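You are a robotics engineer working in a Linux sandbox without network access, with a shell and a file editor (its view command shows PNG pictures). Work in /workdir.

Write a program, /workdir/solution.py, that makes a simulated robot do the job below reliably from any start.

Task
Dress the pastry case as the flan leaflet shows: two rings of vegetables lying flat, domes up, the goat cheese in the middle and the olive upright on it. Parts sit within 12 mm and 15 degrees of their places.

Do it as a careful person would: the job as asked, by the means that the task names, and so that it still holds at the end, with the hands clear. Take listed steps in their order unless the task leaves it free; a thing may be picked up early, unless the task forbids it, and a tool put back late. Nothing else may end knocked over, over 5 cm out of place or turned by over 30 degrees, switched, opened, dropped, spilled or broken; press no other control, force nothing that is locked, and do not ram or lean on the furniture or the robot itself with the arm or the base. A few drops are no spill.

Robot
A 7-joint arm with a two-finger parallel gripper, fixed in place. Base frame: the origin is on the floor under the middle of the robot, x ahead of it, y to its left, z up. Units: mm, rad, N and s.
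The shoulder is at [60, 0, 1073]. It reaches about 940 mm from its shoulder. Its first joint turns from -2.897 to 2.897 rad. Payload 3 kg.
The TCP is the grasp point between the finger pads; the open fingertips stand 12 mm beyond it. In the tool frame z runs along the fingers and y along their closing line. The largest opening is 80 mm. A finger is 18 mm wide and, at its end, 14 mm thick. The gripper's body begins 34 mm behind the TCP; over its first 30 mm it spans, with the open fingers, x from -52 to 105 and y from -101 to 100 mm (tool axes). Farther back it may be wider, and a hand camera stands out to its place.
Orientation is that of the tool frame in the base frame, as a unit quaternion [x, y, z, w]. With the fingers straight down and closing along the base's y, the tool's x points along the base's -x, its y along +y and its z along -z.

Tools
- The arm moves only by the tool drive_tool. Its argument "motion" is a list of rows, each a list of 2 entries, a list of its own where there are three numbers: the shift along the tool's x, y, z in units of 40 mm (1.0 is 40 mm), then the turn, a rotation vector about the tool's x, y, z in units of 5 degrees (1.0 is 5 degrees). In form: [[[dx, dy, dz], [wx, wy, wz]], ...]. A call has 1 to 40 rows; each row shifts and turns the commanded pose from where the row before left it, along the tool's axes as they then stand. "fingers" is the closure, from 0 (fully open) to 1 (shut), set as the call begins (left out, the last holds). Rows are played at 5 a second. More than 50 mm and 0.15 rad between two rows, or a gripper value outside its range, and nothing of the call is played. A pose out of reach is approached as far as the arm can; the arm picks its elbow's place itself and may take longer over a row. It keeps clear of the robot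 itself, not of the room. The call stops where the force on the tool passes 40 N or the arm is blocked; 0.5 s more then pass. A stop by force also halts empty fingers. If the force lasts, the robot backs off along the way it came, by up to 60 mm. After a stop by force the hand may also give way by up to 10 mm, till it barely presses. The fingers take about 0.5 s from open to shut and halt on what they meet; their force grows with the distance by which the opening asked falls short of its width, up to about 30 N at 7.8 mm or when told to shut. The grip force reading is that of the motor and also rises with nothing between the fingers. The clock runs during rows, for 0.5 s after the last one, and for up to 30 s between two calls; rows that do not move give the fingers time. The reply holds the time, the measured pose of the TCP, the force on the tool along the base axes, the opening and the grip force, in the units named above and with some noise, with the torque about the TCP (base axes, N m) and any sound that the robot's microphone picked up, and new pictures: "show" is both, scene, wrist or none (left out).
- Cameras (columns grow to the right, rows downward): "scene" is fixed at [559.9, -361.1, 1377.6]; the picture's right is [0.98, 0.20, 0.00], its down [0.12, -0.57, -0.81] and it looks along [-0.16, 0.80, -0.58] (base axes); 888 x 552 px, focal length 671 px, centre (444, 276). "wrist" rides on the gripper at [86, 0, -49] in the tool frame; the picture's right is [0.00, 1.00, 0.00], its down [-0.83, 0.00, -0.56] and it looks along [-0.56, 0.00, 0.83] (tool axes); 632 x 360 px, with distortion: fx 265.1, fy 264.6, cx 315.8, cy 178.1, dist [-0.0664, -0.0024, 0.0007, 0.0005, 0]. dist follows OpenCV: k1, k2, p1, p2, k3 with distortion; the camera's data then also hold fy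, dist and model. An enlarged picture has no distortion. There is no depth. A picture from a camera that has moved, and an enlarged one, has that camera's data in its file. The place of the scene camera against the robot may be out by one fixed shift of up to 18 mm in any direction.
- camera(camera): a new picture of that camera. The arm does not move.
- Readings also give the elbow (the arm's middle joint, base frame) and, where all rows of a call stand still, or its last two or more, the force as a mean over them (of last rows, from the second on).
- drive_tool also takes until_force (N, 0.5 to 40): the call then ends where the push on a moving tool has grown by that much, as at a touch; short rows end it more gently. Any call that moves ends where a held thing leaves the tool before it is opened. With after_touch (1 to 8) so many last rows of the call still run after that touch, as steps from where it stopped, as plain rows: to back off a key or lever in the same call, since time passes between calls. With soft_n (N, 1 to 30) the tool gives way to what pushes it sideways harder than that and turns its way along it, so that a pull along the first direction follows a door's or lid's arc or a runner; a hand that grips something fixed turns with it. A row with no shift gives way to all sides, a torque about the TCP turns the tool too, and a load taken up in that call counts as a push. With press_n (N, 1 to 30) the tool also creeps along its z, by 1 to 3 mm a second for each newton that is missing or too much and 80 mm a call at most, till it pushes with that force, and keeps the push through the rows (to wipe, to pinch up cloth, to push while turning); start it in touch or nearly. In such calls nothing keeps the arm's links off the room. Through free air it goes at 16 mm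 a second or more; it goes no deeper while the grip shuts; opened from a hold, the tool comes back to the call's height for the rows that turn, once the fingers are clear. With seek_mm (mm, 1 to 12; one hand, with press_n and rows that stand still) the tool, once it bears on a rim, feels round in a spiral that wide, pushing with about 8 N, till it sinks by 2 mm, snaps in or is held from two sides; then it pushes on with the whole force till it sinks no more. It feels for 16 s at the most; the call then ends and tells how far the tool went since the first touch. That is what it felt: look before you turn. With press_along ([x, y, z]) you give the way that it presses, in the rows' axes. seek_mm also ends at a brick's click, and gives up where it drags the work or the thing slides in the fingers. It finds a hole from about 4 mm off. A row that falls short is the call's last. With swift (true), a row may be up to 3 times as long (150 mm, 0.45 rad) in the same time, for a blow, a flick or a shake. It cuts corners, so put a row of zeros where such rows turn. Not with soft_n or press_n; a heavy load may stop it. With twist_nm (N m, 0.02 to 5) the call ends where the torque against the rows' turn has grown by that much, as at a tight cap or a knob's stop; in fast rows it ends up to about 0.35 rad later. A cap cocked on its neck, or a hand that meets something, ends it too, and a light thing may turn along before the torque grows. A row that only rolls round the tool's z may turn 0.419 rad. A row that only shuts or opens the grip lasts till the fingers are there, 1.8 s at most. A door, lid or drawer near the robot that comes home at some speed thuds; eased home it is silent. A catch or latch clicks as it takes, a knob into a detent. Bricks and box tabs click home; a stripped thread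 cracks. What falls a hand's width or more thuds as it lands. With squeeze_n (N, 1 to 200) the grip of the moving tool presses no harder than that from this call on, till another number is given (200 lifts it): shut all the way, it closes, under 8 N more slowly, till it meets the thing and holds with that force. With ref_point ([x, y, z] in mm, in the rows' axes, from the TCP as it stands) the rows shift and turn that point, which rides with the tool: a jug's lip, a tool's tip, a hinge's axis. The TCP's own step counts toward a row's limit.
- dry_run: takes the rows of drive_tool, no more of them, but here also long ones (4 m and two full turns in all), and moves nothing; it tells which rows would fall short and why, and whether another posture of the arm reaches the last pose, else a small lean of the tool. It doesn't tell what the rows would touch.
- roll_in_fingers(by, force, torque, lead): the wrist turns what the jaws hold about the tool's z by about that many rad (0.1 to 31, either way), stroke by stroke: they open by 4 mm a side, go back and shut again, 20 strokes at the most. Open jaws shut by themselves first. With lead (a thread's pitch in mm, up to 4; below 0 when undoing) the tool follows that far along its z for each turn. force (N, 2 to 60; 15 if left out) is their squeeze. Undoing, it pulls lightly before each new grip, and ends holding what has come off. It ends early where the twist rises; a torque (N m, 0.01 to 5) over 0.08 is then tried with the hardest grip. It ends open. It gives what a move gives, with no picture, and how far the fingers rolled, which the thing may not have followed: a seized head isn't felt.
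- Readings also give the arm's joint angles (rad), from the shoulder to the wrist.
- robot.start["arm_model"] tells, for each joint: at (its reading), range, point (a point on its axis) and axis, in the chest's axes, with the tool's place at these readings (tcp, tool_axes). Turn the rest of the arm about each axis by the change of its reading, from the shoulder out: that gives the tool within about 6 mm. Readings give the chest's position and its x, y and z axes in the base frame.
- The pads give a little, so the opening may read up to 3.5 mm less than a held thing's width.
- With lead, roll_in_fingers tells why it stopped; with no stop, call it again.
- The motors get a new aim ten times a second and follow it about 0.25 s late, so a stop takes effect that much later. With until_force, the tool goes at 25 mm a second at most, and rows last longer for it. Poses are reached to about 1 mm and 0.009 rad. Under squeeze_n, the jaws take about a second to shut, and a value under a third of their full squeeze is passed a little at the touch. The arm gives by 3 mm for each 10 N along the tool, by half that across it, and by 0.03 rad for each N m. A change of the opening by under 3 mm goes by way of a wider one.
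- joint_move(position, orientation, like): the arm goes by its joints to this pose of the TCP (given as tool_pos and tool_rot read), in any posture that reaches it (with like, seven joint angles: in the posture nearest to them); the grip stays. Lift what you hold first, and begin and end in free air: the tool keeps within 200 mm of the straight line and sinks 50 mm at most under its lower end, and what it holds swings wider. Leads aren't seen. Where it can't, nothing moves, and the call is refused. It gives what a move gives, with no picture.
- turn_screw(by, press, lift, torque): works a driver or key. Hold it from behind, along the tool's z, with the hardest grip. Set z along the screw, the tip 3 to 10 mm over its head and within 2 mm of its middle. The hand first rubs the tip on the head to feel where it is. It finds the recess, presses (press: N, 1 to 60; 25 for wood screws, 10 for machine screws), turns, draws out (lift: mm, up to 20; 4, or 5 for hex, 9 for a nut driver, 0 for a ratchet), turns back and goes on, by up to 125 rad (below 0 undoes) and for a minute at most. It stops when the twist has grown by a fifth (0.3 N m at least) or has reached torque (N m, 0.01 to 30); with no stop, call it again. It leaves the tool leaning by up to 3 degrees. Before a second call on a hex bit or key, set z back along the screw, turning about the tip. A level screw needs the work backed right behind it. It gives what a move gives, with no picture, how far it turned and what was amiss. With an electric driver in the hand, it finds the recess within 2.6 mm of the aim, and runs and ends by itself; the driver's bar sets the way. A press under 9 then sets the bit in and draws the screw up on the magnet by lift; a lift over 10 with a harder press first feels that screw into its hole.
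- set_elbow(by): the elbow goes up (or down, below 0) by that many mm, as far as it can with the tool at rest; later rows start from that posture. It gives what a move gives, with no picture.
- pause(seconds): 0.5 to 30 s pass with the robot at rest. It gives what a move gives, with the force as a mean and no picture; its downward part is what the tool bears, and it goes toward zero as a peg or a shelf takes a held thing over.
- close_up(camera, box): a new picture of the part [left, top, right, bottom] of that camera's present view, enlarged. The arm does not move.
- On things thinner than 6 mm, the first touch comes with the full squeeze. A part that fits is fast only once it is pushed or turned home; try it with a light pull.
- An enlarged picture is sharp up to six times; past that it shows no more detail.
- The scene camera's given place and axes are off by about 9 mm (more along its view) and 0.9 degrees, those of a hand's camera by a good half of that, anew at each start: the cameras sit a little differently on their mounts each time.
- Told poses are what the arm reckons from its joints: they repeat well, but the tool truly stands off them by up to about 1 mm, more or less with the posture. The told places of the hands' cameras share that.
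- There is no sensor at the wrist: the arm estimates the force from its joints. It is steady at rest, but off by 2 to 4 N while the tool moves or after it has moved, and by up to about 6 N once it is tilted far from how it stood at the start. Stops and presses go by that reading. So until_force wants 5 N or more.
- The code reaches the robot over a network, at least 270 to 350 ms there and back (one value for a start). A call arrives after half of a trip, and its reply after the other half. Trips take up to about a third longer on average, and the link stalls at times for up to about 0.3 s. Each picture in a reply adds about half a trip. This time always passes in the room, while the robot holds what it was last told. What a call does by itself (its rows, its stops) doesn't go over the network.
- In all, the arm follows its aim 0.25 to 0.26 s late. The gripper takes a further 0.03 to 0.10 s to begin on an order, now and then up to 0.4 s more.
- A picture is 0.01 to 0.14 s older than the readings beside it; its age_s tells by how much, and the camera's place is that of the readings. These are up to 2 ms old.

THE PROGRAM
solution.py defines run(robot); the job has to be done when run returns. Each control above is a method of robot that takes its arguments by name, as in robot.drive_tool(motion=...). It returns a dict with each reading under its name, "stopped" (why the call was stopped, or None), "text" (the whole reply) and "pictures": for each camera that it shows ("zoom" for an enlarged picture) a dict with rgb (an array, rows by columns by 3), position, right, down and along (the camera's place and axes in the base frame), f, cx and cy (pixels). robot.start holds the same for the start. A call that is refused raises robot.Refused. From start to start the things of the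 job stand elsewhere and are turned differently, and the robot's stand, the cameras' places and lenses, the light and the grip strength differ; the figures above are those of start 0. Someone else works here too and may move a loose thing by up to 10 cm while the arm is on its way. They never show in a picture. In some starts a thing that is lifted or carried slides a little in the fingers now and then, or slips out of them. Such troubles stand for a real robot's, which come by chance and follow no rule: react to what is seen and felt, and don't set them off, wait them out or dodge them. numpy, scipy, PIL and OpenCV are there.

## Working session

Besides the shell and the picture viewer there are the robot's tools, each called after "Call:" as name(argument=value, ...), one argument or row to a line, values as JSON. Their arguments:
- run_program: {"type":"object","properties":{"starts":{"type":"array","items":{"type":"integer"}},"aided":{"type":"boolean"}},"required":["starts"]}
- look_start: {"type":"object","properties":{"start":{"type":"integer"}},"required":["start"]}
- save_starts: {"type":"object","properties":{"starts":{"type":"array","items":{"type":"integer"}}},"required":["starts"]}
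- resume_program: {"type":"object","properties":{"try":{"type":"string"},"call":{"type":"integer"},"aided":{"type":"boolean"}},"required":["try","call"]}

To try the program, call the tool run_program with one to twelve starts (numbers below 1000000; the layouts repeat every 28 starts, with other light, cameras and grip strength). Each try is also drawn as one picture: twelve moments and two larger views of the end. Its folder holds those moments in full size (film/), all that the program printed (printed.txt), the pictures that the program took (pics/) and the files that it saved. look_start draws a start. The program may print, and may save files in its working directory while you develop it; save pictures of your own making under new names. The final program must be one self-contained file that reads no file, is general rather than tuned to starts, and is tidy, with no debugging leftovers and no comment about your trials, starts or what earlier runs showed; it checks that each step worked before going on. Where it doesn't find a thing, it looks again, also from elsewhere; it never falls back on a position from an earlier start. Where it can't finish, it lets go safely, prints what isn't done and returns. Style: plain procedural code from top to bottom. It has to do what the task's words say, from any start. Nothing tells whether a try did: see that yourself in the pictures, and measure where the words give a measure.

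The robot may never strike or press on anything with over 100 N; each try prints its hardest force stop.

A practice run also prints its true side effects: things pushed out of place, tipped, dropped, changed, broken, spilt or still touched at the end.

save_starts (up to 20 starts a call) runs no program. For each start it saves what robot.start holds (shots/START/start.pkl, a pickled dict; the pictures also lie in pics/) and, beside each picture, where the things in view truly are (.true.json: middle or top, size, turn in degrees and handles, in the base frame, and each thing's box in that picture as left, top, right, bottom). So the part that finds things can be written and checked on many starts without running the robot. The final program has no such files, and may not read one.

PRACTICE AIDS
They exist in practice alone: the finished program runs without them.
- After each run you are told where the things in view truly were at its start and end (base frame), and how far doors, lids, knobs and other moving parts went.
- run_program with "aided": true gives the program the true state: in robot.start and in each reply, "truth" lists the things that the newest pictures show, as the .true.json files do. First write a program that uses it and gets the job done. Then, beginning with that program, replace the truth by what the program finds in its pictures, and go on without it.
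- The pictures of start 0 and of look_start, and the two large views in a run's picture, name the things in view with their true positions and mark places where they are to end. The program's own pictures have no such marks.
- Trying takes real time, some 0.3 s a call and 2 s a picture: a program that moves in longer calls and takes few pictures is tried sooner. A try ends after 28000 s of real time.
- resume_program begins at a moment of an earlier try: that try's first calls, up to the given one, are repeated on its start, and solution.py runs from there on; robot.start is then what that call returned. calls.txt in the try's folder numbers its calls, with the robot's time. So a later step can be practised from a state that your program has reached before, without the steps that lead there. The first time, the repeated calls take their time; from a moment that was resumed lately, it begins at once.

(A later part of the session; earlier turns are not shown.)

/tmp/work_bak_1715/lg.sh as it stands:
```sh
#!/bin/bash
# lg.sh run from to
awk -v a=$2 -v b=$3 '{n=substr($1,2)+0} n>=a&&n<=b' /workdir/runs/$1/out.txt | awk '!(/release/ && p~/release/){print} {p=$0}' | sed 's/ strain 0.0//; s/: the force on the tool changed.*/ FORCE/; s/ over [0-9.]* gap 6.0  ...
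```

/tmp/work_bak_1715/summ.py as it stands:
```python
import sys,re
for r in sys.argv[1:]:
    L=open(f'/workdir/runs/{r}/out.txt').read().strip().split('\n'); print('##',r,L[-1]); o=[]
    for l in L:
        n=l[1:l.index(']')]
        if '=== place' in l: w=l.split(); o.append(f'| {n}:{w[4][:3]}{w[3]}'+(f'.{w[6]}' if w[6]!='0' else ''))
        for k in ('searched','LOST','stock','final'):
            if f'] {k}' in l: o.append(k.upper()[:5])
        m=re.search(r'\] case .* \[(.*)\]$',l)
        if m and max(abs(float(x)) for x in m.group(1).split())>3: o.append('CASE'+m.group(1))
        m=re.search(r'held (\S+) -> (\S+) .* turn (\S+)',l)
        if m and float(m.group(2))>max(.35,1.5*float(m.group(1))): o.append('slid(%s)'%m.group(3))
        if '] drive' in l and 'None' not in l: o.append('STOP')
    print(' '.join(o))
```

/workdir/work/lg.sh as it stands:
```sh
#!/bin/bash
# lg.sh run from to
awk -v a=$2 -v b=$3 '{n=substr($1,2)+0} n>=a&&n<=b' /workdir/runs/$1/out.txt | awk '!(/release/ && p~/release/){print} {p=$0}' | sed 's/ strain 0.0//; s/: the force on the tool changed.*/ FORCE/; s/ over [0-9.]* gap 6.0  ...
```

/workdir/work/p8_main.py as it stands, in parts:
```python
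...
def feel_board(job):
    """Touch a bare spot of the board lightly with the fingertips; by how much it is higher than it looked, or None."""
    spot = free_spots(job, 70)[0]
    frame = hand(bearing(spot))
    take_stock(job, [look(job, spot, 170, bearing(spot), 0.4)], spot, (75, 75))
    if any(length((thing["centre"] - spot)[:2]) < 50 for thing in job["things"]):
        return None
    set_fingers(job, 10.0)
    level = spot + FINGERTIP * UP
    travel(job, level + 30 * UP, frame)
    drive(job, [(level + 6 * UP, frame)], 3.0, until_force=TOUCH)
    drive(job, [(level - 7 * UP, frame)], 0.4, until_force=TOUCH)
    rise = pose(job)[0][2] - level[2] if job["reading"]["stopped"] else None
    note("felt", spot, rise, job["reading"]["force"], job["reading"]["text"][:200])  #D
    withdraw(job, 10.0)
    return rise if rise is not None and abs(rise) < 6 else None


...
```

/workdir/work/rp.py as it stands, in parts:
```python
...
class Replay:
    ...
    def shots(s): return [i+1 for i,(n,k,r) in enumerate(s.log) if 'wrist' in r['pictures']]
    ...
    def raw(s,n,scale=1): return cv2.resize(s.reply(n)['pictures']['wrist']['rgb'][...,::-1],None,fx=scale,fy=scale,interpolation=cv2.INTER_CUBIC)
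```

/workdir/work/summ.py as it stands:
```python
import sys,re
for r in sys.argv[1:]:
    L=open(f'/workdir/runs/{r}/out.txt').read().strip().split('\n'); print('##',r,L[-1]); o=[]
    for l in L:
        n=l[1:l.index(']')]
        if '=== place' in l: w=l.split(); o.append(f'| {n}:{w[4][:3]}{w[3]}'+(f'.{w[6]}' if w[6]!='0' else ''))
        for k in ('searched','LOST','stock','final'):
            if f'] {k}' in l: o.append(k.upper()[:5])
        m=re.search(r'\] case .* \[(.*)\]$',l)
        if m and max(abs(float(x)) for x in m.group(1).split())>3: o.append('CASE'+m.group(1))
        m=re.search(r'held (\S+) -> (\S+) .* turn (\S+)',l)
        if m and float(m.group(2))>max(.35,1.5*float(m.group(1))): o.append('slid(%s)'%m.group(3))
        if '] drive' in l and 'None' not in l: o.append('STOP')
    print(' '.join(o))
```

Call:
run_program(
  starts=[36,94,39,68,112,113,114,115,116,117,118,119],
)

```text
start 36: the program ran to its end; ended at 1264 s after 583 calls; force stops 0; side effects: none; picture: runs/016_start36/film.png
truly, at the start (base frame, mm): pastry case middle [291.0, 532.0, 775.0], turned -45.0 degrees; tomato half middle [16.0, 553.0, 768.0], turned 147.0 degrees; courgette round middle [5.0, 651.0, 770.0], turned 93.0 degrees; aubergine round middle [469.0, 160.0, 770.0], turned 27.0 degrees; tomato half middle [63.0, 511.0, 769.0], turned 135.0 degrees; courgette round middle [109.0, 646.0, 770.0], turned -116.0 degrees; aubergine round middle [577.0, 508.0, 764.0], turned -165.0 degrees; tomato half middle [235.0, 770.0, 772.0], turned -33.0 degrees; courgette round middle [116.0, 764.0, 770.0], turned -22.0 degrees; aubergine round middle [401.0, 221.0, 770.0], turned 40.0 degrees; tomato half middle [440.0, 645.0, 760.0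], turned 27.0 degrees; courgette round middle [164.0, 805.0, 770.0], turned 136.0 degrees; aubergine round middle [669.0, 417.0, 758.0], turned -42.0 degrees; onion round middle [545.0, 365.0, 770.0], turned -99.0 degrees; mushroom cap middle [-130.0, 698.0, 765.0], turned -115.0 degrees; onion round middle [381.0, 368.0, 770.0], turned 133.0 degrees
truly, at the end (base frame, mm): pastry case middle [291.0, 532.0, 775.0], turned -45.0 degrees; tomato half middle [223.0, 463.0, 781.0], turned 150.0 degrees; courgette round middle [199.0, 553.0, 779.0], turned -9.0 degrees; aubergine round middle [202.0, 509.0, 779.0], turned 135.0 degrees; tomato half middle [222.0, 600.0, 781.0], turned -179.0 degrees; courgette round middle [383.0, 506.0, 779.0], turned -166.0 degrees; aubergine round middle [381.0, 552.0, 779.0], turned -168.0 degrees; tomato half middle [359.0, 599.0, 781.0], turned -63.0 degrees; courgette round middle [269.0, 438.0, 779.0], turned 49.0 degrees; aubergine round middle [270.0, 619.0, 779.0], turned 117.0 degrees; tomato half middle [359.0, 462.0, 781.0], turned 92.0 degrees; courgette round middle [313.0, 624.0, 779.0], turned 155.0 degrees; aubergine round middle [317.0, 444.0, 779.0], turned -42.0 degrees; onion round middle [305.0, 483.0, 779.0], turned -60.0 degrees; mushroom cap middle [254.0, 493.0, 780.0], turned -121.0 degrees; onion round middle [331.0, 568.0, 779.0], turned 73.0 degrees
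The flan is dressed.

start 94: the program ran to its end; ended at 1720 s after 782 calls; force stops 0; side effects: none; picture: runs/016_start94/film.png
truly, at the start (base frame, mm): pastry case middle [438.0, 453.0, 775.0], turned -45.0 degrees; tomato half middle [194.0, 491.0, 772.0], turned -2.0 degrees; courgette round middle [153.0, 574.0, 770.0], turned 93.0 degrees; aubergine round middle [769.0, 183.0, 770.0], turned 88.0 degrees; tomato half middle [267.0, 540.0, 772.0], turned -62.0 degrees; courgette round middle [214.0, 632.0, 770.0], turned -82.0 degrees; aubergine round middle [730.0, 264.0, 770.0], turned 169.0 degrees; tomato half middle [301.0, 610.0, 772.0], turned 44.0 degrees; courgette round middle [264.0, 685.0, 770.0], turned -22.0 degrees; aubergine round middle [544.0, 284.0, 770.0], turned -141.0 degrees; tomato half middle [503.0, 670.0, 760.0], turned 106.0 degrees; courgette round middle [414.0, 734.0, 765.0], turned -8.0 degrees; aubergine round middle [701.0, 375.0, 770.0], turned -83.0 degrees; onion round middle [540.0, 98.0, 765.0], turned 165.0 degrees; mushroom cap middle [103.0, 630.0, 771.0], turned -117.0 degrees; onion round middle [640.0, 76.0, 770.0], turned -79.0 degrees
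truly, at the end (base frame, mm): pastry case middle [438.0, 453.0, 775.0], turned -45.0 degrees; tomato half middle [371.0, 384.0, 781.0], turned -55.0 degrees; courgette round middle [416.0, 357.0, 779.0], turned 21.0 degrees; aubergine round middle [465.0, 364.0, 779.0], turned -10.0 degrees; tomato half middle [370.0, 520.0, 781.0], turned -12.0 degrees; courgette round middle [346.0, 475.0, 779.0], turned -3.0 degrees; aubergine round middle [351.0, 431.0, 779.0], turned -121.0 degrees; tomato half middle [507.0, 519.0, 781.0], turned -31.0 degrees; courgette round middle [463.0, 543.0, 779.0], turned -107.0 degrees; aubergine round middle [526.0, 475.0, 779.0], turned 106.0 degrees; tomato half middle [506.0, 382.0, 781.0], turned 46.0 degrees; courgette round middle [532.0, 426.0, 779.0], turned -38.0 degrees; aubergine round middle [414.0, 538.0, 779.0], turned -98.0 degrees; onion round middle [477.0, 487.0, 779.0], turned 136.0 degrees; mushroom cap middle [404.0, 412.0, 780.0], turned -150.0 degrees; onion round middle [452.0, 403.0, 779.0], turned 4.0 degrees
Not done: no part sits properly at the place of: mushroom

start 39: the program ran to its end; ended at 1100 s after 535 calls; force stops 0; side effects: none; picture: runs/016_start39/film.png
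truly, at the start (base frame, mm): pastry case middle [509.0, 382.0, 775.0], turned -45.0 degrees; tomato half middle [291.0, 448.0, 772.0], turned 141.0 degrees; courgette round middle [223.0, 503.0, 770.0], turned 93.0 degrees; aubergine round middle [746.0, 325.0, 770.0], turned -42.0 degrees; tomato half middle [344.0, 498.0, 772.0], turned 39.0 degrees; courgette round middle [285.0, 562.0, 770.0], turned -82.0 degrees; aubergine round middle [666.0, 198.0, 770.0], turned -92.0 degrees; tomato half middle [388.0, 548.0, 772.0], turned 155.0 degrees; courgette round middle [335.0, 615.0, 770.0], turned -22.0 degrees; aubergine round middle [578.0, 93.0, 770.0], turned 9.0 degrees; tomato half middle [667.0, 473.0, 768.0], turned -127.0 degrees; courgette round middle [478.0, 639.0, 770.0], turned 175.0 degrees; aubergine round middle [800.0, 122.0, 770.0], turned 157.0 degrees; onion round middle [831.0, 175.0, 770.0], turned -124.0 degrees; mushroom cap middle [174.0, 559.0, 771.0], turned -117.0 degrees; onion round middle [760.0, 8.0, 765.0], turned 175.0 degrees
truly, at the end (base frame, mm): pastry case middle [509.0, 382.0, 775.0], turned -45.0 degrees; tomato half middle [442.0, 314.0, 781.0], turned 88.0 degrees; courgette round middle [487.0, 290.0, 779.0], turned 20.0 degrees; aubergine round middle [596.0, 408.0, 779.0], turned -64.0 degrees; tomato half middle [442.0, 449.0, 781.0], turned 90.0 degrees; courgette round middle [418.0, 407.0, 779.0], turned -9.0 degrees; aubergine round middle [485.0, 468.0, 779.0], turned -107.0 degrees; tomato half middle [578.0, 451.0, 781.0], turned 57.0 degrees; courgette round middle [534.0, 479.0, 779.0], turned -100.0 degrees; aubergine round middle [535.0, 295.0, 779.0], turned 130.0 degrees; tomato half middle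 [579.0, 315.0, 781.0], turned 174.0 degrees; courgette round middle [602.0, 359.0, 779.0], turned -65.0 degrees; aubergine round middle [422.0, 361.0, 779.0], turned 167.0 degrees; onion round middle [459.0, 396.0, 779.0], turned -122.0 degrees; mushroom cap middle [475.0, 345.0, 780.0], turned -34.0 degrees; onion round middle [524.0, 334.0, 779.0], turned 147.0 degrees
The flan is dressed.

start 68: the program ran to its end; ended at 1538 s after 730 calls; force stops 0; side effects: none; picture: runs/016_start68/film.png
truly, at the start (base frame, mm): pastry case middle [368.0, 453.0, 775.0], turned -45.0 degrees; tomato half middle [128.0, 442.0, 768.0], turned -150.0 degrees; courgette round middle [82.0, 574.0, 770.0], turned 93.0 degrees; aubergine round middle [600.0, 218.0, 770.0], turned 116.0 degrees; tomato half middle [216.0, 590.0, 772.0], turned 66.0 degrees; courgette round middle [143.0, 632.0, 770.0], turned -82.0 degrees; aubergine round middle [615.0, 472.0, 758.0], turned -149.0 degrees; tomato half middle [317.0, 653.0, 772.0], turned 49.0 degrees; courgette round middle [194.0, 685.0, 770.0], turned -22.0 degrees; aubergine round middle [369.0, 200.0, 766.0], turned -136.0 degrees; tomato half middle [544.0, 557.0, 760.0], turned 63.0 degrees; courgette round middle [368.0, 728.0, 758.0], turned -86.0 degrees; aubergine round middle [679.0, 257.0, 770.0], turned 52.0 degrees; onion round middle [541.0, 374.0, 770.0], turned -93.0 degrees; mushroom cap middle [32.0, 630.0, 771.0], turned -117.0 degrees; onion round middle [549.0, 135.0, 770.0], turned 134.0 degrees
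truly, at the end (base frame, mm): pastry case middle [368.0, 453.0, 775.0], turned -45.0 degrees; tomato half middle [297.0, 382.0, 781.0], turned -150.0 degrees; courgette round middle [344.0, 362.0, 779.0], turned 168.0 degrees; aubergine round middle [278.0, 431.0, 779.0], turned 53.0 degrees; tomato half middle [300.0, 520.0, 781.0], turned 124.0 degrees; courgette round middle [274.0, 477.0, 779.0], turned 180.0 degrees; aubergine round middle [456.0, 473.0, 779.0], turned -161.0 degrees; tomato half middle [435.0, 520.0, 781.0], turned -1.0 degrees; courgette round middle [389.0, 545.0, 779.0], turned 55.0 degrees; aubergine round middle [343.0, 539.0, 779.0], turned 142.0 degrees; tomato half middle [435.0, 385.0, 781.0], turned 107.0 degrees; courgette round middle [461.0, 430.0, 779.0], turned -139.0 degrees; aubergine round middle [391.0, 366.0, 779.0], turned 140.0 degrees; onion round middle [405.0, 489.0, 779.0], turned -29.0 degrees; mushroom cap middle [331.0, 416.0, 780.0], turned -34.0 degrees; onion round middle [379.0, 404.0, 779.0], turned -166.0 degrees
The flan is dressed.

start 112: the program ran to its end; ended at 1551 s after 705 calls; force stops 0; side effects: none; picture: runs/016_start112/film.png
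truly, at the start (base frame, mm): pastry case middle [493.0, 499.0, 775.0], turned 41.0 degrees; tomato half middle [284.0, 442.0, 772.0], turned -63.0 degrees; courgette round middle [186.0, 458.0, 766.0], turned -97.0 degrees; aubergine round middle [597.0, 185.0, 770.0], turned 143.0 degrees; tomato half middle [223.0, 523.0, 772.0], turned -156.0 degrees; courgette round middle [275.0, 578.0, 770.0], turned -98.0 degrees; aubergine round middle [667.0, 120.0, 770.0], turned -12.0 degrees; tomato half middle [340.0, 599.0, 772.0], turned -47.0 degrees; courgette round middle [264.0, 685.0, 770.0], turned -22.0 degrees; aubergine round middle [320.0, 373.0, 770.0], turned -134.0 degrees; tomato half middle [438.0, 719.0, 760.0], turned 112.0 degrees; courgette round middle [313.0, 727.0, 770.0], turned 136.0 degrees; aubergine round middle [744.0, 417.0, 758.0], turned 140.0 degrees; onion round middle [363.0, 307.0, 770.0], turned -99.0 degrees; mushroom cap middle [103.0, 630.0, 771.0], turned -117.0 degrees; onion round middle [678.0, 240.0, 770.0], turned 54.0 degrees
truly, at the end (base frame, mm): pastry case middle [493.0, 498.0, 775.0], turned 41.0 degrees; tomato half middle [426.0, 567.0, 781.0], turned -113.0 degrees; courgette round middle [471.0, 405.0, 779.0], turned -47.0 degrees; aubergine round middle [408.0, 474.0, 779.0], turned 95.0 degrees; tomato half middle [427.0, 432.0, 781.0], turned 136.0 degrees; courgette round middle [587.0, 476.0, 779.0], turned -162.0 degrees; aubergine round middle [517.0, 412.0, 779.0], turned 71.0 degrees; tomato half middle [562.0, 431.0, 781.0], turned -35.0 degrees; courgette round middle [403.0, 521.0, 779.0], turned 55.0 degrees; aubergine round middle [473.0, 587.0, 779.0], turned -57.0 degrees; tomato half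 middle [563.0, 568.0, 781.0], turned 96.0 degrees; courgette round middle [517.0, 590.0, 779.0], turned -146.0 degrees; aubergine round middle [584.0, 522.0, 779.0], turned -8.0 degrees; onion round middle [531.0, 535.0, 779.0], turned -172.0 degrees; mushroom cap middle [458.0, 460.0, 780.0], turned -34.0 degrees; onion round middle [444.0, 512.0, 779.0], turned 87.0 degrees
The flan is dressed.

start 113: the program ran to its end; ended at 1219 s after 580 calls; force stops 0; side effects: none; picture: runs/016_start113/film.png
truly, at the start (base frame, mm): pastry case middle [403.0, 488.0, 775.0], turned -45.0 degrees; tomato half middle [152.0, 487.0, 768.0], turned 114.0 degrees; courgette round middle [117.0, 609.0, 770.0], turned 93.0 degrees; aubergine round middle [531.0, 223.0, 770.0], turned -162.0 degrees; tomato half middle [183.0, 556.0, 772.0], turned 116.0 degrees; courgette round middle [179.0, 668.0, 770.0], turned -82.0 degrees; aubergine round middle [322.0, 320.0, 766.0], turned -156.0 degrees; tomato half middle [282.0, 654.0, 772.0], turned 155.0 degrees; courgette round middle [494.0, 660.0, 758.0], turned -21.0 degrees; aubergine round middle [588.0, 109.0, 770.0], turned 32.0 degrees; tomato half middle [550.0, 601.0, 766.0], turned 3.0 degrees; courgette round middle [441.0, 705.0, 765.0], turned -22.0 degrees; aubergine round middle [625.0, 380.0, 770.0], turned -63.0 degrees; onion round middle [721.0, 303.0, 770.0], turned 57.0 degrees; mushroom cap middle [51.0, 589.0, 766.0], turned -49.0 degrees; onion round middle [665.0, 497.0, 758.0], turned -23.0 degrees
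truly, at the end (base frame, mm): pastry case middle [403.0, 488.0, 775.0], turned -45.0 degrees; tomato half middle [336.0, 419.0, 781.0], turned 115.0 degrees; courgette round middle [381.0, 394.0, 779.0], turned 163.0 degrees; aubergine round middle [316.0, 464.0, 779.0], turned -40.0 degrees; tomato half middle [336.0, 555.0, 781.0], turned 167.0 degrees; courgette round middle [312.0, 510.0, 779.0], turned 176.0 degrees; aubergine round middle [380.0, 573.0, 779.0], turned 39.0 degrees; tomato half middle [473.0, 556.0, 781.0], turned 87.0 degrees; courgette round middle [495.0, 464.0, 779.0], turned -65.0 degrees; aubergine round middle [430.0, 400.0, 779.0], turned -115.0 degrees; tomato half middle [475.0, 416.0, 781.0], turned -74.0 degrees; courgette round middle [429.0, 580.0, 779.0], turned -156.0 degrees; aubergine round middle [491.0, 512.0, 779.0], turned -86.0 degrees; onion round middle [418.0, 436.0, 779.0], turned 137.0 degrees; mushroom cap middle [368.0, 445.0, 780.0], turned -49.0 degrees; onion round middle [442.0, 522.0, 779.0], turned -25.0 degrees
The flan is dressed.

start 114: the program ran to its end; ended at 1064 s after 471 calls; force stops 0; side effects: none; picture: runs/016_start114/film.png
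truly, at the start (base frame, mm): pastry case middle [509.0, 382.0, 775.0], turned -45.0 degrees; tomato half middle [291.0, 448.0, 772.0], turned 141.0 degrees; courgette round middle [224.0, 503.0, 770.0], turned 93.0 degrees; aubergine round middle [766.0, 407.0, 758.0], turned 143.0 degrees; tomato half middle [555.0, 612.0, 760.0], turned -17.0 degrees; courgette round middle [239.0, 401.0, 765.0], turned 67.0 degrees; aubergine round middle [608.0, 180.0, 770.0], turned 123.0 degrees; tomato half middle [399.0, 559.0, 772.0], turned 86.0 degrees; courgette round middle [335.0, 615.0, 770.0], turned -22.0 degrees; aubergine round middle [827.0, 122.0, 770.0], turned 33.0 degrees; tomato half middle [449.0, 605.0, 772.0], turned -38.0 degrees; courgette round middle [384.0, 656.0, 770.0], turned 136.0 degrees; aubergine round middle [689.0, 472.0, 758.0], turned -131.0 degrees; onion round middle [684.0, 54.0, 770.0], turned -19.0 degrees; mushroom cap middle [290.0, 352.0, 766.0], turned -41.0 degrees; onion round middle [568.0, 73.0, 765.0], turned -141.0 degrees
truly, at the end (base frame, mm): pastry case middle [509.0, 382.0, 775.0], turned -45.0 degrees; tomato half middle [441.0, 313.0, 781.0], turned 96.0 degrees; courgette round middle [415.0, 405.0, 779.0], turned -10.0 degrees; aubergine round middle [483.0, 469.0, 779.0], turned -83.0 degrees; tomato half middle [576.0, 313.0, 781.0], turned 36.0 degrees; courgette round middle [597.0, 361.0, 779.0], turned 95.0 degrees; aubergine round middle [420.0, 362.0, 779.0], turned -167.0 degrees; tomato half middle [440.0, 449.0, 781.0], turned 132.0 degrees; courgette round middle [486.0, 290.0, 779.0], turned 55.0 degrees; aubergine round middle [529.0, 293.0, 779.0], turned -69.0 degrees; tomato half middle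 [577.0, 450.0, 781.0], turned -82.0 degrees; courgette round middle [531.0, 473.0, 779.0], turned -146.0 degrees; aubergine round middle [597.0, 403.0, 779.0], turned -136.0 degrees; onion round middle [522.0, 332.0, 779.0], turned 81.0 degrees; mushroom cap middle [494.0, 430.0, 780.0], turned -10.0 degrees; onion round middle [460.0, 396.0, 779.0], turned 172.0 degrees
The flan is dressed.

start 115: the program ran to its end; ended at 1267 s after 590 calls; force stops 0; side effects: none; picture: runs/016_start115/film.png
truly, at the start (base frame, mm): pastry case middle [438.0, 382.0, 775.0], turned -45.0 degrees; tomato half middle [220.0, 448.0, 772.0], turned 141.0 degrees; courgette round middle [153.0, 503.0, 770.0], turned 93.0 degrees; aubergine round middle [540.0, 230.0, 770.0], turned 5.0 degrees; tomato half middle [273.0, 498.0, 772.0], turned 39.0 degrees; courgette round middle [214.0, 562.0, 770.0], turned -82.0 degrees; aubergine round middle [636.0, 327.0, 770.0], turned 52.0 degrees; tomato half middle [436.0, 630.0, 769.0], turned -86.0 degrees; courgette round middle [264.0, 615.0, 770.0], turned -22.0 degrees; aubergine round middle [747.0, 65.0, 766.0], turned -76.0 degrees; tomato half middle [529.0, 574.0, 760.0], turned -22.0 degrees; courgette round middle [175.0, 396.0, 766.0], turned 98.0 degrees; aubergine round middle [803.0, 216.0, 770.0], turned -173.0 degrees; onion round middle [672.0, 175.0, 770.0], turned 114.0 degrees; mushroom cap middle [103.0, 559.0, 771.0], turned -117.0 degrees; onion round middle [523.0, 156.0, 770.0], turned 46.0 degrees
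truly, at the end (base frame, mm): pastry case middle [438.0, 382.0, 775.0], turned -45.0 degrees; tomato half middle [371.0, 314.0, 781.0], turned 65.0 degrees; courgette round middle [415.0, 290.0, 779.0], turned 20.0 degrees; aubergine round middle [418.0, 471.0, 779.0], turned 22.0 degrees; tomato half middle [371.0, 450.0, 781.0], turned -10.0 degrees; courgette round middle [349.0, 407.0, 779.0], turned -4.0 degrees; aubergine round middle [526.0, 407.0, 779.0], turned 115.0 degrees; tomato half middle [506.0, 451.0, 781.0], turned -79.0 degrees; courgette round middle [464.0, 474.0, 779.0], turned 56.0 degrees; aubergine round middle [460.0, 294.0, 779.0], turned -61.0 degrees; tomato half middle [507.0, 316.0, 781.0], turned 45.0 degrees; courgette round middle [531.0, 361.0, 779.0], turned 59.0 degrees; aubergine round middle [350.0, 361.0, 779.0], turned 114.0 degrees; onion round middle [389.0, 396.0, 779.0], turned 21.0 degrees; mushroom cap middle [401.0, 345.0, 780.0], turned 170.0 degrees; onion round middle [475.0, 421.0, 779.0], turned 135.0 degrees
The flan is dressed.

start 116: the program ran to its end; ended at 995 s after 461 calls; force stops 0; side effects: none; picture: runs/016_start116/film.png
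truly, at the start (base frame, mm): pastry case middle [509.0, 382.0, 775.0], turned -45.0 degrees; tomato half middle [264.0, 409.0, 772.0], turned 40.0 degrees; courgette round middle [223.0, 503.0, 770.0], turned 93.0 degrees; aubergine round middle [849.0, 118.0, 770.0], turned -14.0 degrees; tomato half middle [324.0, 484.0, 772.0], turned 140.0 degrees; courgette round middle [513.0, 642.0, 758.0], turned -38.0 degrees; aubergine round middle [790.0, 158.0, 770.0], turned -157.0 degrees; tomato half middle [406.0, 543.0, 772.0], turned -71.0 degrees; courgette round middle [335.0, 615.0, 770.0], turned -22.0 degrees; aubergine round middle [742.0, 90.0, 770.0], turned -87.0 degrees; tomato half middle [449.0, 605.0, 772.0], turned -38.0 degrees; courgette round middle [384.0, 656.0, 770.0], turned 136.0 degrees; aubergine round middle [779.0, 277.0, 770.0], turned 57.0 degrees; onion round middle [481.0, 163.0, 766.0], turned -38.0 degrees; mushroom cap middle [174.0, 559.0, 771.0], turned -117.0 degrees; onion round middle [639.0, 199.0, 770.0], turned -122.0 degrees
truly, at the end (base frame, mm): pastry case middle [510.0, 382.0, 775.0], turned -45.0 degrees; tomato half middle [443.0, 314.0, 781.0], turned -6.0 degrees; courgette round middle [417.0, 405.0, 779.0], turned -10.0 degrees; aubergine round middle [532.0, 292.0, 779.0], turned 131.0 degrees; tomato half middle [443.0, 449.0, 781.0], turned -167.0 degrees; courgette round middle [603.0, 359.0, 779.0], turned -81.0 degrees; aubergine round middle [485.0, 468.0, 779.0], turned -47.0 degrees; tomato half middle [579.0, 314.0, 781.0], turned -26.0 degrees; courgette round middle [487.0, 289.0, 779.0], turned 56.0 degrees; aubergine round middle [423.0, 357.0, 779.0], turned -49.0 degrees; tomato half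 middle [579.0, 450.0, 781.0], turned -88.0 degrees; courgette round middle [533.0, 472.0, 779.0], turned -146.0 degrees; aubergine round middle [597.0, 406.0, 779.0], turned 34.0 degrees; onion round middle [460.0, 395.0, 779.0], turned -81.0 degrees; mushroom cap middle [475.0, 343.0, 780.0], turned -153.0 degrees; onion round middle [523.0, 331.0, 779.0], turned -59.0 degrees
The flan is dressed.

start 117: the program ran to its end; ended at 1557 s after 731 calls; force stops 0; side effects: none; picture: runs/016_start117/film.png
truly, at the start (base frame, mm): pastry case middle [403.0, 417.0, 775.0], turned -45.0 degrees; tomato half middle [185.0, 484.0, 772.0], turned 141.0 degrees; courgette round middle [117.0, 538.0, 770.0], turned 93.0 degrees; aubergine round middle [582.0, 265.0, 770.0], turned 34.0 degrees; tomato half middle [237.0, 533.0, 772.0], turned 39.0 degrees; courgette round middle [179.0, 597.0, 770.0], turned -82.0 degrees; aubergine round middle [639.0, 387.0, 770.0], turned -111.0 degrees; tomato half middle [282.0, 583.0, 772.0], turned 155.0 degrees; courgette round middle [342.0, 652.0, 770.0], turned 80.0 degrees; aubergine round middle [735.0, 202.0, 770.0], turned -46.0 degrees; tomato half middle [494.0, 589.0, 766.0], turned -48.0 degrees; courgette round middle [424.0, 669.0, 758.0], turned 151.0 degrees; aubergine round middle [562.0, 518.0, 764.0], turned 7.0 degrees; onion round middle [542.0, 103.0, 770.0], turned 174.0 degrees; mushroom cap middle [201.0, 370.0, 766.0], turned -20.0 degrees; onion round middle [686.0, 161.0, 770.0], turned 56.0 degrees
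truly, at the end (base frame, mm): pastry case middle [404.0, 417.0, 775.0], turned -45.0 degrees; tomato half middle [337.0, 349.0, 781.0], turned 96.0 degrees; courgette round middle [383.0, 324.0, 779.0], turned 163.0 degrees; aubergine round middle [316.0, 396.0, 779.0], turned 96.0 degrees; tomato half middle [338.0, 485.0, 781.0], turned 84.0 degrees; courgette round middle [314.0, 442.0, 779.0], turned 176.0 degrees; aubergine round middle [494.0, 437.0, 779.0], turned -116.0 degrees; tomato half middle [470.0, 490.0, 781.0], turned 103.0 degrees; courgette round middle [429.0, 507.0, 779.0], turned 158.0 degrees; aubergine round middle [430.0, 330.0, 779.0], turned 36.0 degrees; tomato half middle [474.0, 348.0, 781.0], turned 23.0 degrees; courgette round middle [497.0, 395.0, 779.0], turned 93.0 degrees; aubergine round middle [379.0, 505.0, 779.0], turned -81.0 degrees; onion round middle [356.0, 431.0, 779.0], turned 116.0 degrees; mushroom cap middle [366.0, 457.0, 789.0], turned -15.0 degrees; onion round middle [419.0, 369.0, 779.0], turned 124.0 degrees
Not done: no part sits properly at the place of: mushroom

start 118: the program ran to its end; ended at 1263 s after 581 calls; force stops 0; side effects: none; picture: runs/016_start118/film.png
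truly, at the start (base frame, mm): pastry case middle [509.0, 453.0, 775.0], turned -45.0 degrees; tomato half middle [232.0, 483.0, 769.0], turned -129.0 degrees; courgette round middle [223.0, 574.0, 770.0], turned 93.0 degrees; aubergine round middle [617.0, 280.0, 770.0], turned -114.0 degrees; tomato half middle [355.0, 552.0, 772.0], turned 163.0 degrees; courgette round middle [511.0, 732.0, 758.0], turned 118.0 degrees; aubergine round middle [433.0, 277.0, 766.0], turned -160.0 degrees; tomato half middle [410.0, 618.0, 772.0], turned -165.0 degrees; courgette round middle [335.0, 685.0, 770.0], turned -22.0 degrees; aubergine round middle [738.0, 496.0, 758.0], turned 2.0 degrees; tomato half middle [449.0, 676.0, 772.0], turned -38.0 degrees; courgette round middle [384.0, 727.0, 770.0], turned 136.0 degrees; aubergine round middle [669.0, 551.0, 765.0], turned 125.0 degrees; onion round middle [816.0, 398.0, 765.0], turned 134.0 degrees; mushroom cap middle [174.0, 630.0, 771.0], turned -117.0 degrees; onion round middle [734.0, 81.0, 770.0], turned -48.0 degrees
truly, at the end (base frame, mm): pastry case middle [508.0, 453.0, 775.0], turned -45.0 degrees; tomato half middle [440.0, 385.0, 781.0], turned -127.0 degrees; courgette round middle [416.0, 475.0, 779.0], turned 171.0 degrees; aubergine round middle [534.0, 366.0, 779.0], turned -122.0 degrees; tomato half middle [575.0, 385.0, 781.0], turned 171.0 degrees; courgette round middle [597.0, 431.0, 779.0], turned -149.0 degrees; aubergine round middle [419.0, 432.0, 779.0], turned -152.0 degrees; tomato half middle [576.0, 520.0, 781.0], turned 145.0 degrees; courgette round middle [484.0, 358.0, 779.0], turned -95.0 degrees; aubergine round middle [594.0, 477.0, 779.0], turned -55.0 degrees; tomato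 half middle [440.0, 522.0, 781.0], turned 15.0 degrees; courgette round middle [531.0, 544.0, 779.0], turned 4.0 degrees; aubergine round middle [482.0, 540.0, 779.0], turned -53.0 degrees; onion round middle [546.0, 490.0, 779.0], turned 111.0 degrees; mushroom cap middle [472.0, 414.0, 780.0], turned -34.0 degrees; onion round middle [523.0, 407.0, 779.0], turned -48.0 degrees
The flan is dressed.

start 119: the program ran to its end; ended at 1553 s after 780 calls; force stops 0; side effects: none; picture: runs/016_start119/film.png
truly, at the start (base frame, mm): pastry case middle [297.0, 453.0, 775.0], turned -45.0 degrees; tomato half middle [27.0, 478.0, 769.0], turned -30.0 degrees; courgette round middle [11.0, 574.0, 770.0], turned 93.0 degrees; aubergine round middle [437.0, 164.0, 770.0], turned -136.0 degrees; tomato half middle [131.0, 568.0, 772.0], turned 39.0 degrees; courgette round middle [73.0, 632.0, 770.0], turned -82.0 degrees; aubergine round middle [564.0, 435.0, 766.0], turned 56.0 degrees; tomato half middle [201.0, 612.0, 772.0], turned -9.0 degrees; courgette round middle [123.0, 685.0, 770.0], turned -22.0 degrees; aubergine round middle [604.0, 257.0, 770.0], turned -17.0 degrees; tomato half middle [237.0, 676.0, 772.0], turned -38.0 degrees; courgette round middle [319.0, 686.0, 765.0], turned -55.0 degrees; aubergine round middle [501.0, 216.0, 770.0], turned -96.0 degrees; onion round middle [455.0, 88.0, 770.0], turned -18.0 degrees; mushroom cap middle [-38.0, 630.0, 771.0], turned -117.0 degrees; onion round middle [334.0, 190.0, 770.0], turned 2.0 degrees
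truly, at the end (base frame, mm): pastry case middle [297.0, 453.0, 775.0], turned -45.0 degrees; tomato half middle [229.0, 383.0, 781.0], turned -27.0 degrees; courgette round middle [274.0, 359.0, 779.0], turned 156.0 degrees; aubergine round middle [212.0, 428.0, 779.0], turned 172.0 degrees; tomato half middle [230.0, 520.0, 781.0], turned 89.0 degrees; courgette round middle [206.0, 475.0, 779.0], turned 176.0 degrees; aubergine round middle [385.0, 476.0, 779.0], turned 8.0 degrees; tomato half middle [366.0, 385.0, 781.0], turned 21.0 degrees; courgette round middle [320.0, 545.0, 779.0], turned -94.0 degrees; aubergine round middle [323.0, 364.0, 779.0], turned -122.0 degrees; tomato half middle [366.0, 520.0, 781.0], turned -84.0 degrees; courgette round middle [392.0, 427.0, 779.0], turned -87.0 degrees; aubergine round middle [277.0, 540.0, 779.0], turned -24.0 degrees; onion round middle [304.0, 396.0, 779.0], turned 20.0 degrees; mushroom cap middle [265.0, 414.0, 780.0], turned -89.0 degrees; onion round middle [336.0, 488.0, 779.0], turned 16.0 degrees
The flan is dressed.
```

```bash
cd /workdir/work && sed -i "s/for k in ('searched','LOST','stock','final'):/for k in ('searched','LOST','stock','final','dig'):/; s/^        m=re.search(r'\\\\] case/        if '] STAGE' in l: o.append('\\\\n   STAGE'+l[-1])\n&/" summ.py && python summ.py 016_start{36,94,39,68,112,113,114,115,116,117,118,119} | sed -E 's/\| [0-9]+:[a-z]{3}[0-9]+ (\| [0-9]+:[a-z]{3}[0-9]+ )+\|/.. |/g'; grep -h "felt" ../runs/016*/out.txt | cut -c1-110; for r in ../runs/016*; do grep "] table" $r/out.txt | tail -2 | awk '{printf "%s ", $3}'; echo; done
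```

```text
## 016_start36 [583] cpu 252.668054791
[111] felt [191.1 595.  762.2] -0.20498012317182202 [-0.1, 0.0, -0.3] clock: 237.6
[43] felt [451.  278.6 761.8] -0.1659840801229393 [0.2, -0.2, 0.0] clock: 100.6
[43] felt [161.  568.3 761.3] 0.8941750926619534 [-1.2, -0.2, -0.2] clock: 107.5
[43] felt [597.7 117.8 762.2] 0.03753158928054745 [-1.0, 0.2, 1.9] clock: 100.5
[43] felt [286.4 553.6 761.7] 0.35439814988626495 [0.9, -2.5, -0.5] clock: 100.8
[43] felt [ 55.7 606.7 762.8] -0.6172712838219923 [0.7, -0.2, -0.6] clock: 100.5
[43] felt [317.1 485.6 762.9] -0.6663951864245519 [0.7, 0.2, 0.8] clock: 104.6
[43] felt [105.9 482.4 762.2] 0.6047314382969944 [-0.1, -1.4, -1.2] clock: 100.7
[43] felt [479.  437.8 762.5] 0.09628789031478391 [0.6, -0.5, 0.5] clock: 107.1
[43] felt [572.1 189.5 761.6] 0.35050675332661285 [-0.4, 0.4, -0.5] clock: 102.9
[43] felt [172.7 512.1 762.1] 0.20186818032766496 [0.4, -0.8, 0.6] clock: 101.6
cas(495,497,788.2|0|0.86) cas(494,497,788.3|0|0.89) 
cas(404,487,787.8|0|0.92) cas(404,487,787.9|0|0.91) 
cas(509,381,787.3|0|0.92) cas(509,381,787.8|0|0.90) 
cas(438,383,788.2|0|0.93) cas(439,383,788.2|0|0.91) 
cas(509,381,787.7|0|0.91) cas(509,381,787.9|0|0.90) 
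cas(404,418,788.8|0|0.91) cas(404,418,788.6|0|0.91) 
cas(509,452,788.9|0|0.86) cas(508,452,788.6|0|0.88) 
cas(299,451,788.2|0|0.89) cas(299,451,788.5|0|0.87) 
cas(290,531,788.5|0|0.90) cas(290,531,788.6|0|0.89) 
cas(510,382,787.6|0|0.91) cas(510,382,787.9|0|0.90) 
cas(367,452,788.1|0|0.88) cas(367,452,788.4|0|0.87) 
cas(437,453,785.6|0|0.92) cas(437,453,786.1|0|0.90) Traceback (most recent call last):
  File "/workdir/work/summ.py", line 5, in <module>
    n=l[1:l.index(']')]
          ~~~~~~~^^^^^
ValueError: substring not found
```

```bash
cd /workdir/work && sed -i 's/, job\["reading"\]\["text"\]\[:200\])  #D/)  #D/' p8_main.py && for r in ../runs/016*; do grep '^\[' $r/out.txt > $r/o2 && mv $r/o2 $r/out.txt; done; python summ.py 016_start{36,94,39,68,112,113,114,115,116,117,118,119} | sed -E 's/\| [0-9]+:[a-z]{3}[0-9]+ (\| [0-9]+:[a-z]{3}[0-9]+ )+\|/.. |/g'; ./lg.sh 016_start94 0 48 200; ./lg.sh 016_start112 0 115 200
```

```text
## 016_start36 [583] cpu 252.668054791
STOCK STOP STOCK .. | 210:aub8.1 .. | 284:oni12 slid(-2) .. | 416:oli19 FINAL 
   STAGE2 slid(-0) SEARC | 464:mus16 STOCK | 485:mus16.1 STOCK | 508:mus16.2 STOCK | 529:mus16.3 STOCK | 554:mus16.4 slid(0) FINAL
## 016_start94 [782] cpu 368.91257076
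STOCK STOCK .. | 95:tom3 STOP .. | 185:aub8 slid(-0) .. | 239:aub11 slid(-0) .. | 389:oli19 FINAL 
   STAGE3 SEARC | 443:mus17 slid(-18) STOP slid(-5) STOP | 468:mus17.1 | 494:mus17.2 slid(10) STOP | 514:mus17.3 STOCK | 537:mus17.4 | 555:mus17.5 | 579:mus17.6 STOP | 599:mus17.7 STOCK | 620:mus17.8 | 644:mus17.9 slid(9) STOP | 664:mus17.10 | 688:mus17.11 STOCK | 709:che18 | 729:che18.1 | 751:oli19 FINAL
## 016_start39 [535] cpu 192.648124052
STOCK STOP STOCK | 48:tom0 slid(-17) .. | 122:cou4 slid(1) .. | 230:aub10 slid(3) | 248:aub11 STOCK | 269:aub11.1 STOCK | 290:aub11.2 | 310:oni12 slid(-1) .. | 408:mus17 slid(-3) | 428:che18 | 450:oli19 FINAL 
   STAGE1 SEARC | 504:oli19 FINAL
## 016_start68 [730] cpu 307.559661209
STOCK STOP STOCK .. | 102:tom3 slid(-18) .. | 192:aub8 slid(0) .. | 270:oni12 STOP LOST SEARC | 289:oni12.1 STOP LOST SEARC | 308:oni12.2 .. | 350:oni14.1 | 370:mus15 slid(-2) .. | 452:oli19 STOP LOST SEARC | 477:oli19.1 STOCK | 498:oli19.2 slid(0) STOP LOST SEARC | 521:oli19.3 STOCK | 542:oli19.4 FINAL 
   STAGE3 SEARC | 592:mus16 STOP LOST SEARC | 615:mus16.1 STOCK | 636:mus16.2 STOCK | 657:oni14 STOCK | 678:mus16.3 STOCK | 701:mus16.4 FINAL
## 016_start112 [705] cpu 322.866238776
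CASE3.5 5.8 0.  CASE2.5 3.7 0.  CASE3.4 8.9 0.  STOCK STOP STOCK | 116:tom0 | 134:tom1 STOP .. | 324:aub11 STOP LOST SEARC | 347:aub11.1 slid(0) | 369:oni12 | 387:oni13 slid(-0) .. | 487:che18 slid(5) | 511:oli19 FINAL 
   STAGE0 SEARC | 563:oli19 | 571:oli19.1 DIG STOP | 613:oni13 | 633:oli19.2 | 655:oli19.3 STOCK | 676:oli19.4 FINAL
## 016_start113 [580] cpu 221.388433531
STOCK STOP STOCK | 48:tom0 slid(-17) .. | 230:aub10 slid(1) | 250:aub11 slid(1) | 270:oni12 slid(0) | 288:oni13 | 308:oni14 slid(-2) .. | 384:che18 slid(-1) | 406:oli19 FINAL 
   STAGE1 SEARC | 462:oli19 STOP LOST SEARC | 486:oli19.1 | 508:oli19.2 | 530:oli19.3 STOCK | 551:oli19.4 slid(-0) FINAL
## 016_start114 [471] cpu 199.58480454
STOCK STOP STOCK .. | 394:oli19 FINAL 
   STAGE3 SEARC | 444:cou4 FINAL
## 016_start115 [590] cpu 221.678002322
STOCK STOP STOCK | 48:tom0 | 52:tom0.1 slid(6) .. | 160:cou6 slid(1) | 180:cou7 | 198:aub8 slid(1) .. | 252:aub11 slid(2) | 272:oni12 slid(-2) | 292:oni13 slid(-2) | 310:oni14 slid(-2) .. | 388:che18 slid(0) | 410:oli19 FINAL 
   STAGE1 SEARC SEARC | 480:oli19 | 484:oli19.1 DIG SEARC | 518:oli19.2 STOP | 538:oli19.3 STOCK | 559:oli19.4 slid(0) FINAL
## 016_start116 [461] cpu 181.16114784799998
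STOCK STOP STOCK .. | 120:cou4 slid(-1) .. | 248:aub11 slid(0) | 268:oni12 slid(-2) | 286:oni13 slid(-1) .. | 422:oli19.1 FINAL 
   STAGE3 FINAL
## 016_start117 [731] cpu 295.761908511
STOCK STOP STOCK | 48:tom0 slid(22) .. | 192:aub8 slid(0) | 210:aub8.1 .. | 264:aub11 slid(-0) | 282:oni12 | 300:oni13 slid(-1) | 318:oni14 slid(-2) .. | 416:oli19 FINAL 
   STAGE3 SEARC | 464:mus15 STOCK | 485:mus15.1 STOCK | 508:mus15.2 STOCK | 529:mus15.3 STOCK | 550:mus15.4 STOCK | 573:mus15.5 STOCK | 594:mus15.6 STOCK | 615:mus15.7 STOCK | 636:mus15.8 STOCK | 657:mus15.9 STOCK | 678:mus15.10 STOCK | 701:mus15.11 STOCK FINAL
## 016_start118 [581] cpu 265.722002349
STOCK STOP STOCK .. | 198:aub8 slid(-20) STOP | 218:aub8.1 .. | 314:oni13 slid(-2) | 334:oni14 slid(-2) .. | 460:oli19.1 FINAL 
   STAGE3 SEARC | 510:cou4 STOCK | 531:cou4.1 STOCK | 554:cou4.2 FINAL
## 016_start119 [780] cpu 306.2543542
STOCK STOP STOCK .. | 102:tom3 LOST SEARC | 121:tom3.1 .. | 215:aub8.1 .. | 365:mus16 slid(-3) .. | 427:oli19 slid(-0) FINAL 
   STAGE2 SEARC | 483:oni14 STOCK | 504:oni14.1 STOCK | 525:oni14.2 STOCK | 546:oni14.3 STOCK | 567:oni14.4 STOCK | 588:oni14.5 STOCK | 615:oni14.6 STOCK | 636:oni14.7 CASE 0.4 -3.6  0.  STOCK | 663:oni14.8 CASE-0.5  3.8  0.  STOCK | 684:oni14.9 STOCK | 705:oni14.10 STOCK | 726:oni14.11 STOCK | 753:mus15 FINAL
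[9] table cas(441,446,787.0|0|0.89) [443.7 444.1 761. ] [855.  328.5] -44.92 0.035 leaflet 0.92
[19] mount [1.8 1.1 2.4] [ 0.9  5.1 20.3] [768.6]
[19] table cas(437,453,785.6|0|0.92) [436.6 451.8 759.6] [855. 327.] -45.95 0.031 leaflet 0.91
[37] stock aub(539,284,768.1|0|0.52) che(613,523,763.1|25|0.93) cou(154,575,768.1|0|0.59) mus(104,631,768.6|0|0.58) oni(635,73,768.1|0|0.61) oni(688,118,768.1|0|0.58) oni(538,96,762.8|29|0.53) tom(267
[39] mount [1.8 1.7 0.2] [2.  8.6 4.3] [769.1]
[39] table cas(437,453,786.1|0|0.90) [437.4 453.1 760.1] [856.5 327. ] -44.99 0.035 leaflet 0.93
[39] stock aub(542,284,768.6|0|0.78) aub(700,375,768.6|0|0.86) aub(728,265,768.6|0|0.80) aub(767,183,768.6|0|0.80) che(612,526,763.8|25|1.35) cou(263,685,768.6|0|0.94) cou(151,573,768.6|0|0.92) cou(21
[41] case cas(437,452,786.1|0|0.89) [ 0.2 -0.7  0. ]
[41] in case 1 | 20
[41] === place 0 tomato try 0 clock 113.4
[41] grip tom(501,669,758.6|0|0.91) cost -1.1 yaw 202 lean 16
[43] grip tom(502,670,758.6|0|0.84) cost -3.2 yaw 210 lean 16
[45] grip tom(502,670,758.6|0|0.85) cost -3.3 yaw 210 lean 16
[9] table cas(494,492,783.0|0|0.88) [441.2 445.9 757. ] [855.  328.5] -44.88 0.029 leaflet 0.93
[21] case cas(498,498,783.0|0|0.83) [3.5 5.8 0. ]
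[33] case cas(498,499,783.0|0|0.93) [-0.1  0.9  0. ]
[42] table cas(495,490,791.0|0|0.86) [443.8 444.9 765. ] [841.5 322.5] -44.80 0.026 leaflet 0.93
[54] case cas(498,494,791.0|0|0.49) [2.5 3.7 0. ]
[56] case cas(499,499,791.0|0|0.73) [3.4 8.9 0. ]
[68] case cas(499,499,791.0|0|0.61) [ 0.1 -0.4  0. ]
[77] table cas(491,491,791.0|0|0.86) [438.4 445.6 765. ] [843. 321.] -45.01 0.024 leaflet 0.92
[87] mount [ 2.2  0.6 -5.6] [-8.9  3.8 -3.3] [771.2]
[87] table cas(495,497,788.2|0|0.86) [440.7 451.4 762.2] [856.5 328.5] -44.86 0.024 leaflet 0.95
[105] stock aub(745,416,758.7|0|0.75) aub(668,119,770.7|0|0.63) aub(321,371,770.7|0|0.61) aub(597,184,770.7|0|0.58) che(815,321,767.8|26|1.06) cou(314,726,770.7|0|0.82) cou(266,685,770.7|0|0.79) cou(2
[111] drive 35 [-0.5  0.   6.8] stopped in row 25 FORCE
[111] felt [191.1 595.  762.2] -0.20498012317182202 [-0.1, 0.0, -0.3] clock: 237.6
[114] mount [ 2.8  0.7 -5.4] [-8.1  1.   2.2] [771.3]
[114] table cas(494,497,788.3|0|0.89) [440.  451.1 762.3] [856.5 327. ] -45.08 0.028 leaflet 0.92
[114] stock aub(745,415,758.8|0|0.83) aub(322,371,770.8|0|0.76) aub(597,184,770.8|0|0.71) aub(667,118,770.8|0|0.68) che(813,320,768.1|29|1.21) cou(266,685,770.8|0|0.90) cou(188,457,766.6|29|0.89) cou(
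```

```bash
cd /workdir/work && cat p3_cal.py; cat > e54.py <<'E'
from rp import *
R=Replay('016_start112'); ns=[n for n in R.shots() if n<88]; print(ns)
cv2.imwrite('t.png',cv2.resize(np.vstack([np.hstack([R.raw(n) for n in g]) for g in ([11,13,15],[17,19,9])]),None,fx=.9,fy=.9))
E
rm -f t.png; python e54.py
```

```text
# ---------------------------------------------------------------- the hand camera's mount

def plane(centre, angle, half, step):
    """A level grid of points round the centre; its columns run along the heading."""
    u, v = np.meshgrid(np.arange(-half[0], half[0] + step / 2, step), np.arange(-half[1], half[1] + step / 2, step))
    return centre + u[..., None] * heading(angle) + v[..., None] * heading(angle + np.pi / 2)


def speckle(view, grid, keep):
    """The fine dark pattern that the camera sees on a grid with 0.5 mm steps."""
    rgb, seen = sample(view, grid)
    grey = np.log(rgb[..., 1] + 10)
    fine = cv2.GaussianBlur(grey, (0, 0), 4.0) - cv2.GaussianBlur(grey, (0, 0), 1.3)
    return np.clip(fine, 0, 0.04) * ndimage.binary_erosion(seen, iterations=8) * keep


def sighting(view, spot):
    """A camera's told place and axes, and its line of sight to the spot in its own axes."""
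    return np.vstack([*view["told"], view["axes"] @ (spot - view["place"])])


def match_patches(views, centre, reach):
    """Pairs of sightings of the same patch of the filling, each with its height over the filling."""
    grid = plane(centre, 0.0, (150, 150), 0.5)
    maps = [speckle(view, grid, length(grid - centre) < 105).astype(np.float32) for view in views]
    size, span = (70 if reach > 10 else 44), int(reach * 2)
    pairs = []
    for i, j in zip(*np.triu_indices(len(views), 1)):
        for row, col in zip(*combinations((190, 300, 410), (190, 300, 410))):
            patch = maps[i][row - size:row + size + 1, col - size:col + size + 1]
            area = maps[j][row - size - span:row + size + span + 1, col - size - span:col + size + span + 1]
            if patch.std() < 1e-4 or area.std() < 1e-4:
                continue
            score = cv2.matchTemplate(area, patch, cv2.TM_CCOEFF_NORMED)
            y, x = np.unravel_index(score.argmax(), score.shape)
            if score[y, x] < (0.25 if reach > 10 else 0.45) or not (0 < x < 2 * span and 0 < y < 2 * span):
                continue
            shift = [k - span + (c - a) / (2 * (2 * b - a - c) + 1e-9)
                     for k, (a, b, c) in ((x, score[y, x - 1:x + 2]), (y, score[y - 1:y + 2, x]))]
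            pairs.append((sighting(views[i], grid[row, col]),
                          sighting(views[j], grid[row, col] + 0.5 * np.append(shift, 0)), 0.0))
    return pairs


def match_parts(views, things, filling):
    """Pairs of sightings of the same flat-lying part, each with its height over the filling."""
    pairs = []
    for thing in things:
        fits = [(view, fit([view], thing, [5, 3, 2], LEVEL)) for view in views if in_sight(view, thing)]
        seen = [sighting(view, found["centre"]) for view, found in fits if found["score"] > 0.5]
        pairs += [(a, b, thing["centre"][2] - filling) for skip in (1, 3) for a, b in zip(seen, seen[skip:])]
    return pairs


def solve_mount(pairs, guess, scale, felt=False):
    """The mount's error and the filling's height (kept, if it was felt) that make paired sightings meet; how many do."""
    first, second, heights = map(np.array, zip(*pairs))

    def landing(x, seen):
        start = seen[:, 0] + x[:3] @ seen[:, 1:4]
        way = np.einsum("ni,nij->nj", seen[:, 4] @ turn(x[3:6]).T, seen[:, 1:4])
        return (start + way * ((x[6] + heights - start[:, 2]) / way[:, 2])[:, None])[:, :2]

    def misfit(x):
        return np.append(landing(x, first) - landing(x, second), x[:6] / ([10.0] * 3 + [0.01] * 3))

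    free = np.append(np.full(6, np.inf), 0.2 if felt else np.inf)
    for softness in (4 * scale, scale):
        guess = optimize.least_squares(misfit, guess, bounds=(guess - free, guess + free), loss="cauchy",
                                       f_scale=softness, x_scale=[1, 1, 1, 0.003, 0.003, 0.003, 1]).x
    return guess, np.sum(length(landing(guess, first) - landing(guess, second)) < 2.0)


def calibrate(views, centre):
    """The mount's error with the filling's height, and the sightings that show it; None where they disagree."""
    guess = np.append(np.zeros(6), centre[2])
    for reach in (32, 12, 5, 4):
        for view in views:
            aim_view(view, guess[:6])
        pairs = match_patches(views, np.append(centre[:2], guess[6]), reach)
        if len(pairs) < 12:
            return None
        guess, meeting = solve_mount(pairs, guess, max(reach / 8, 1.0))
    return (guess, pairs) if meeting >= 30 else None
[3, 5, 7, 9, 11, 13, 15, 17, 19, 21, 23, 25, 27, 29, 31, 33, 36, 38, 40, 42, 44, 46, 48, 50, 52, 54, 56, 58, 60, 62, 64, 66, 68, 71, 73, 75, 77, 79, 81, 83, 85, 87]
```

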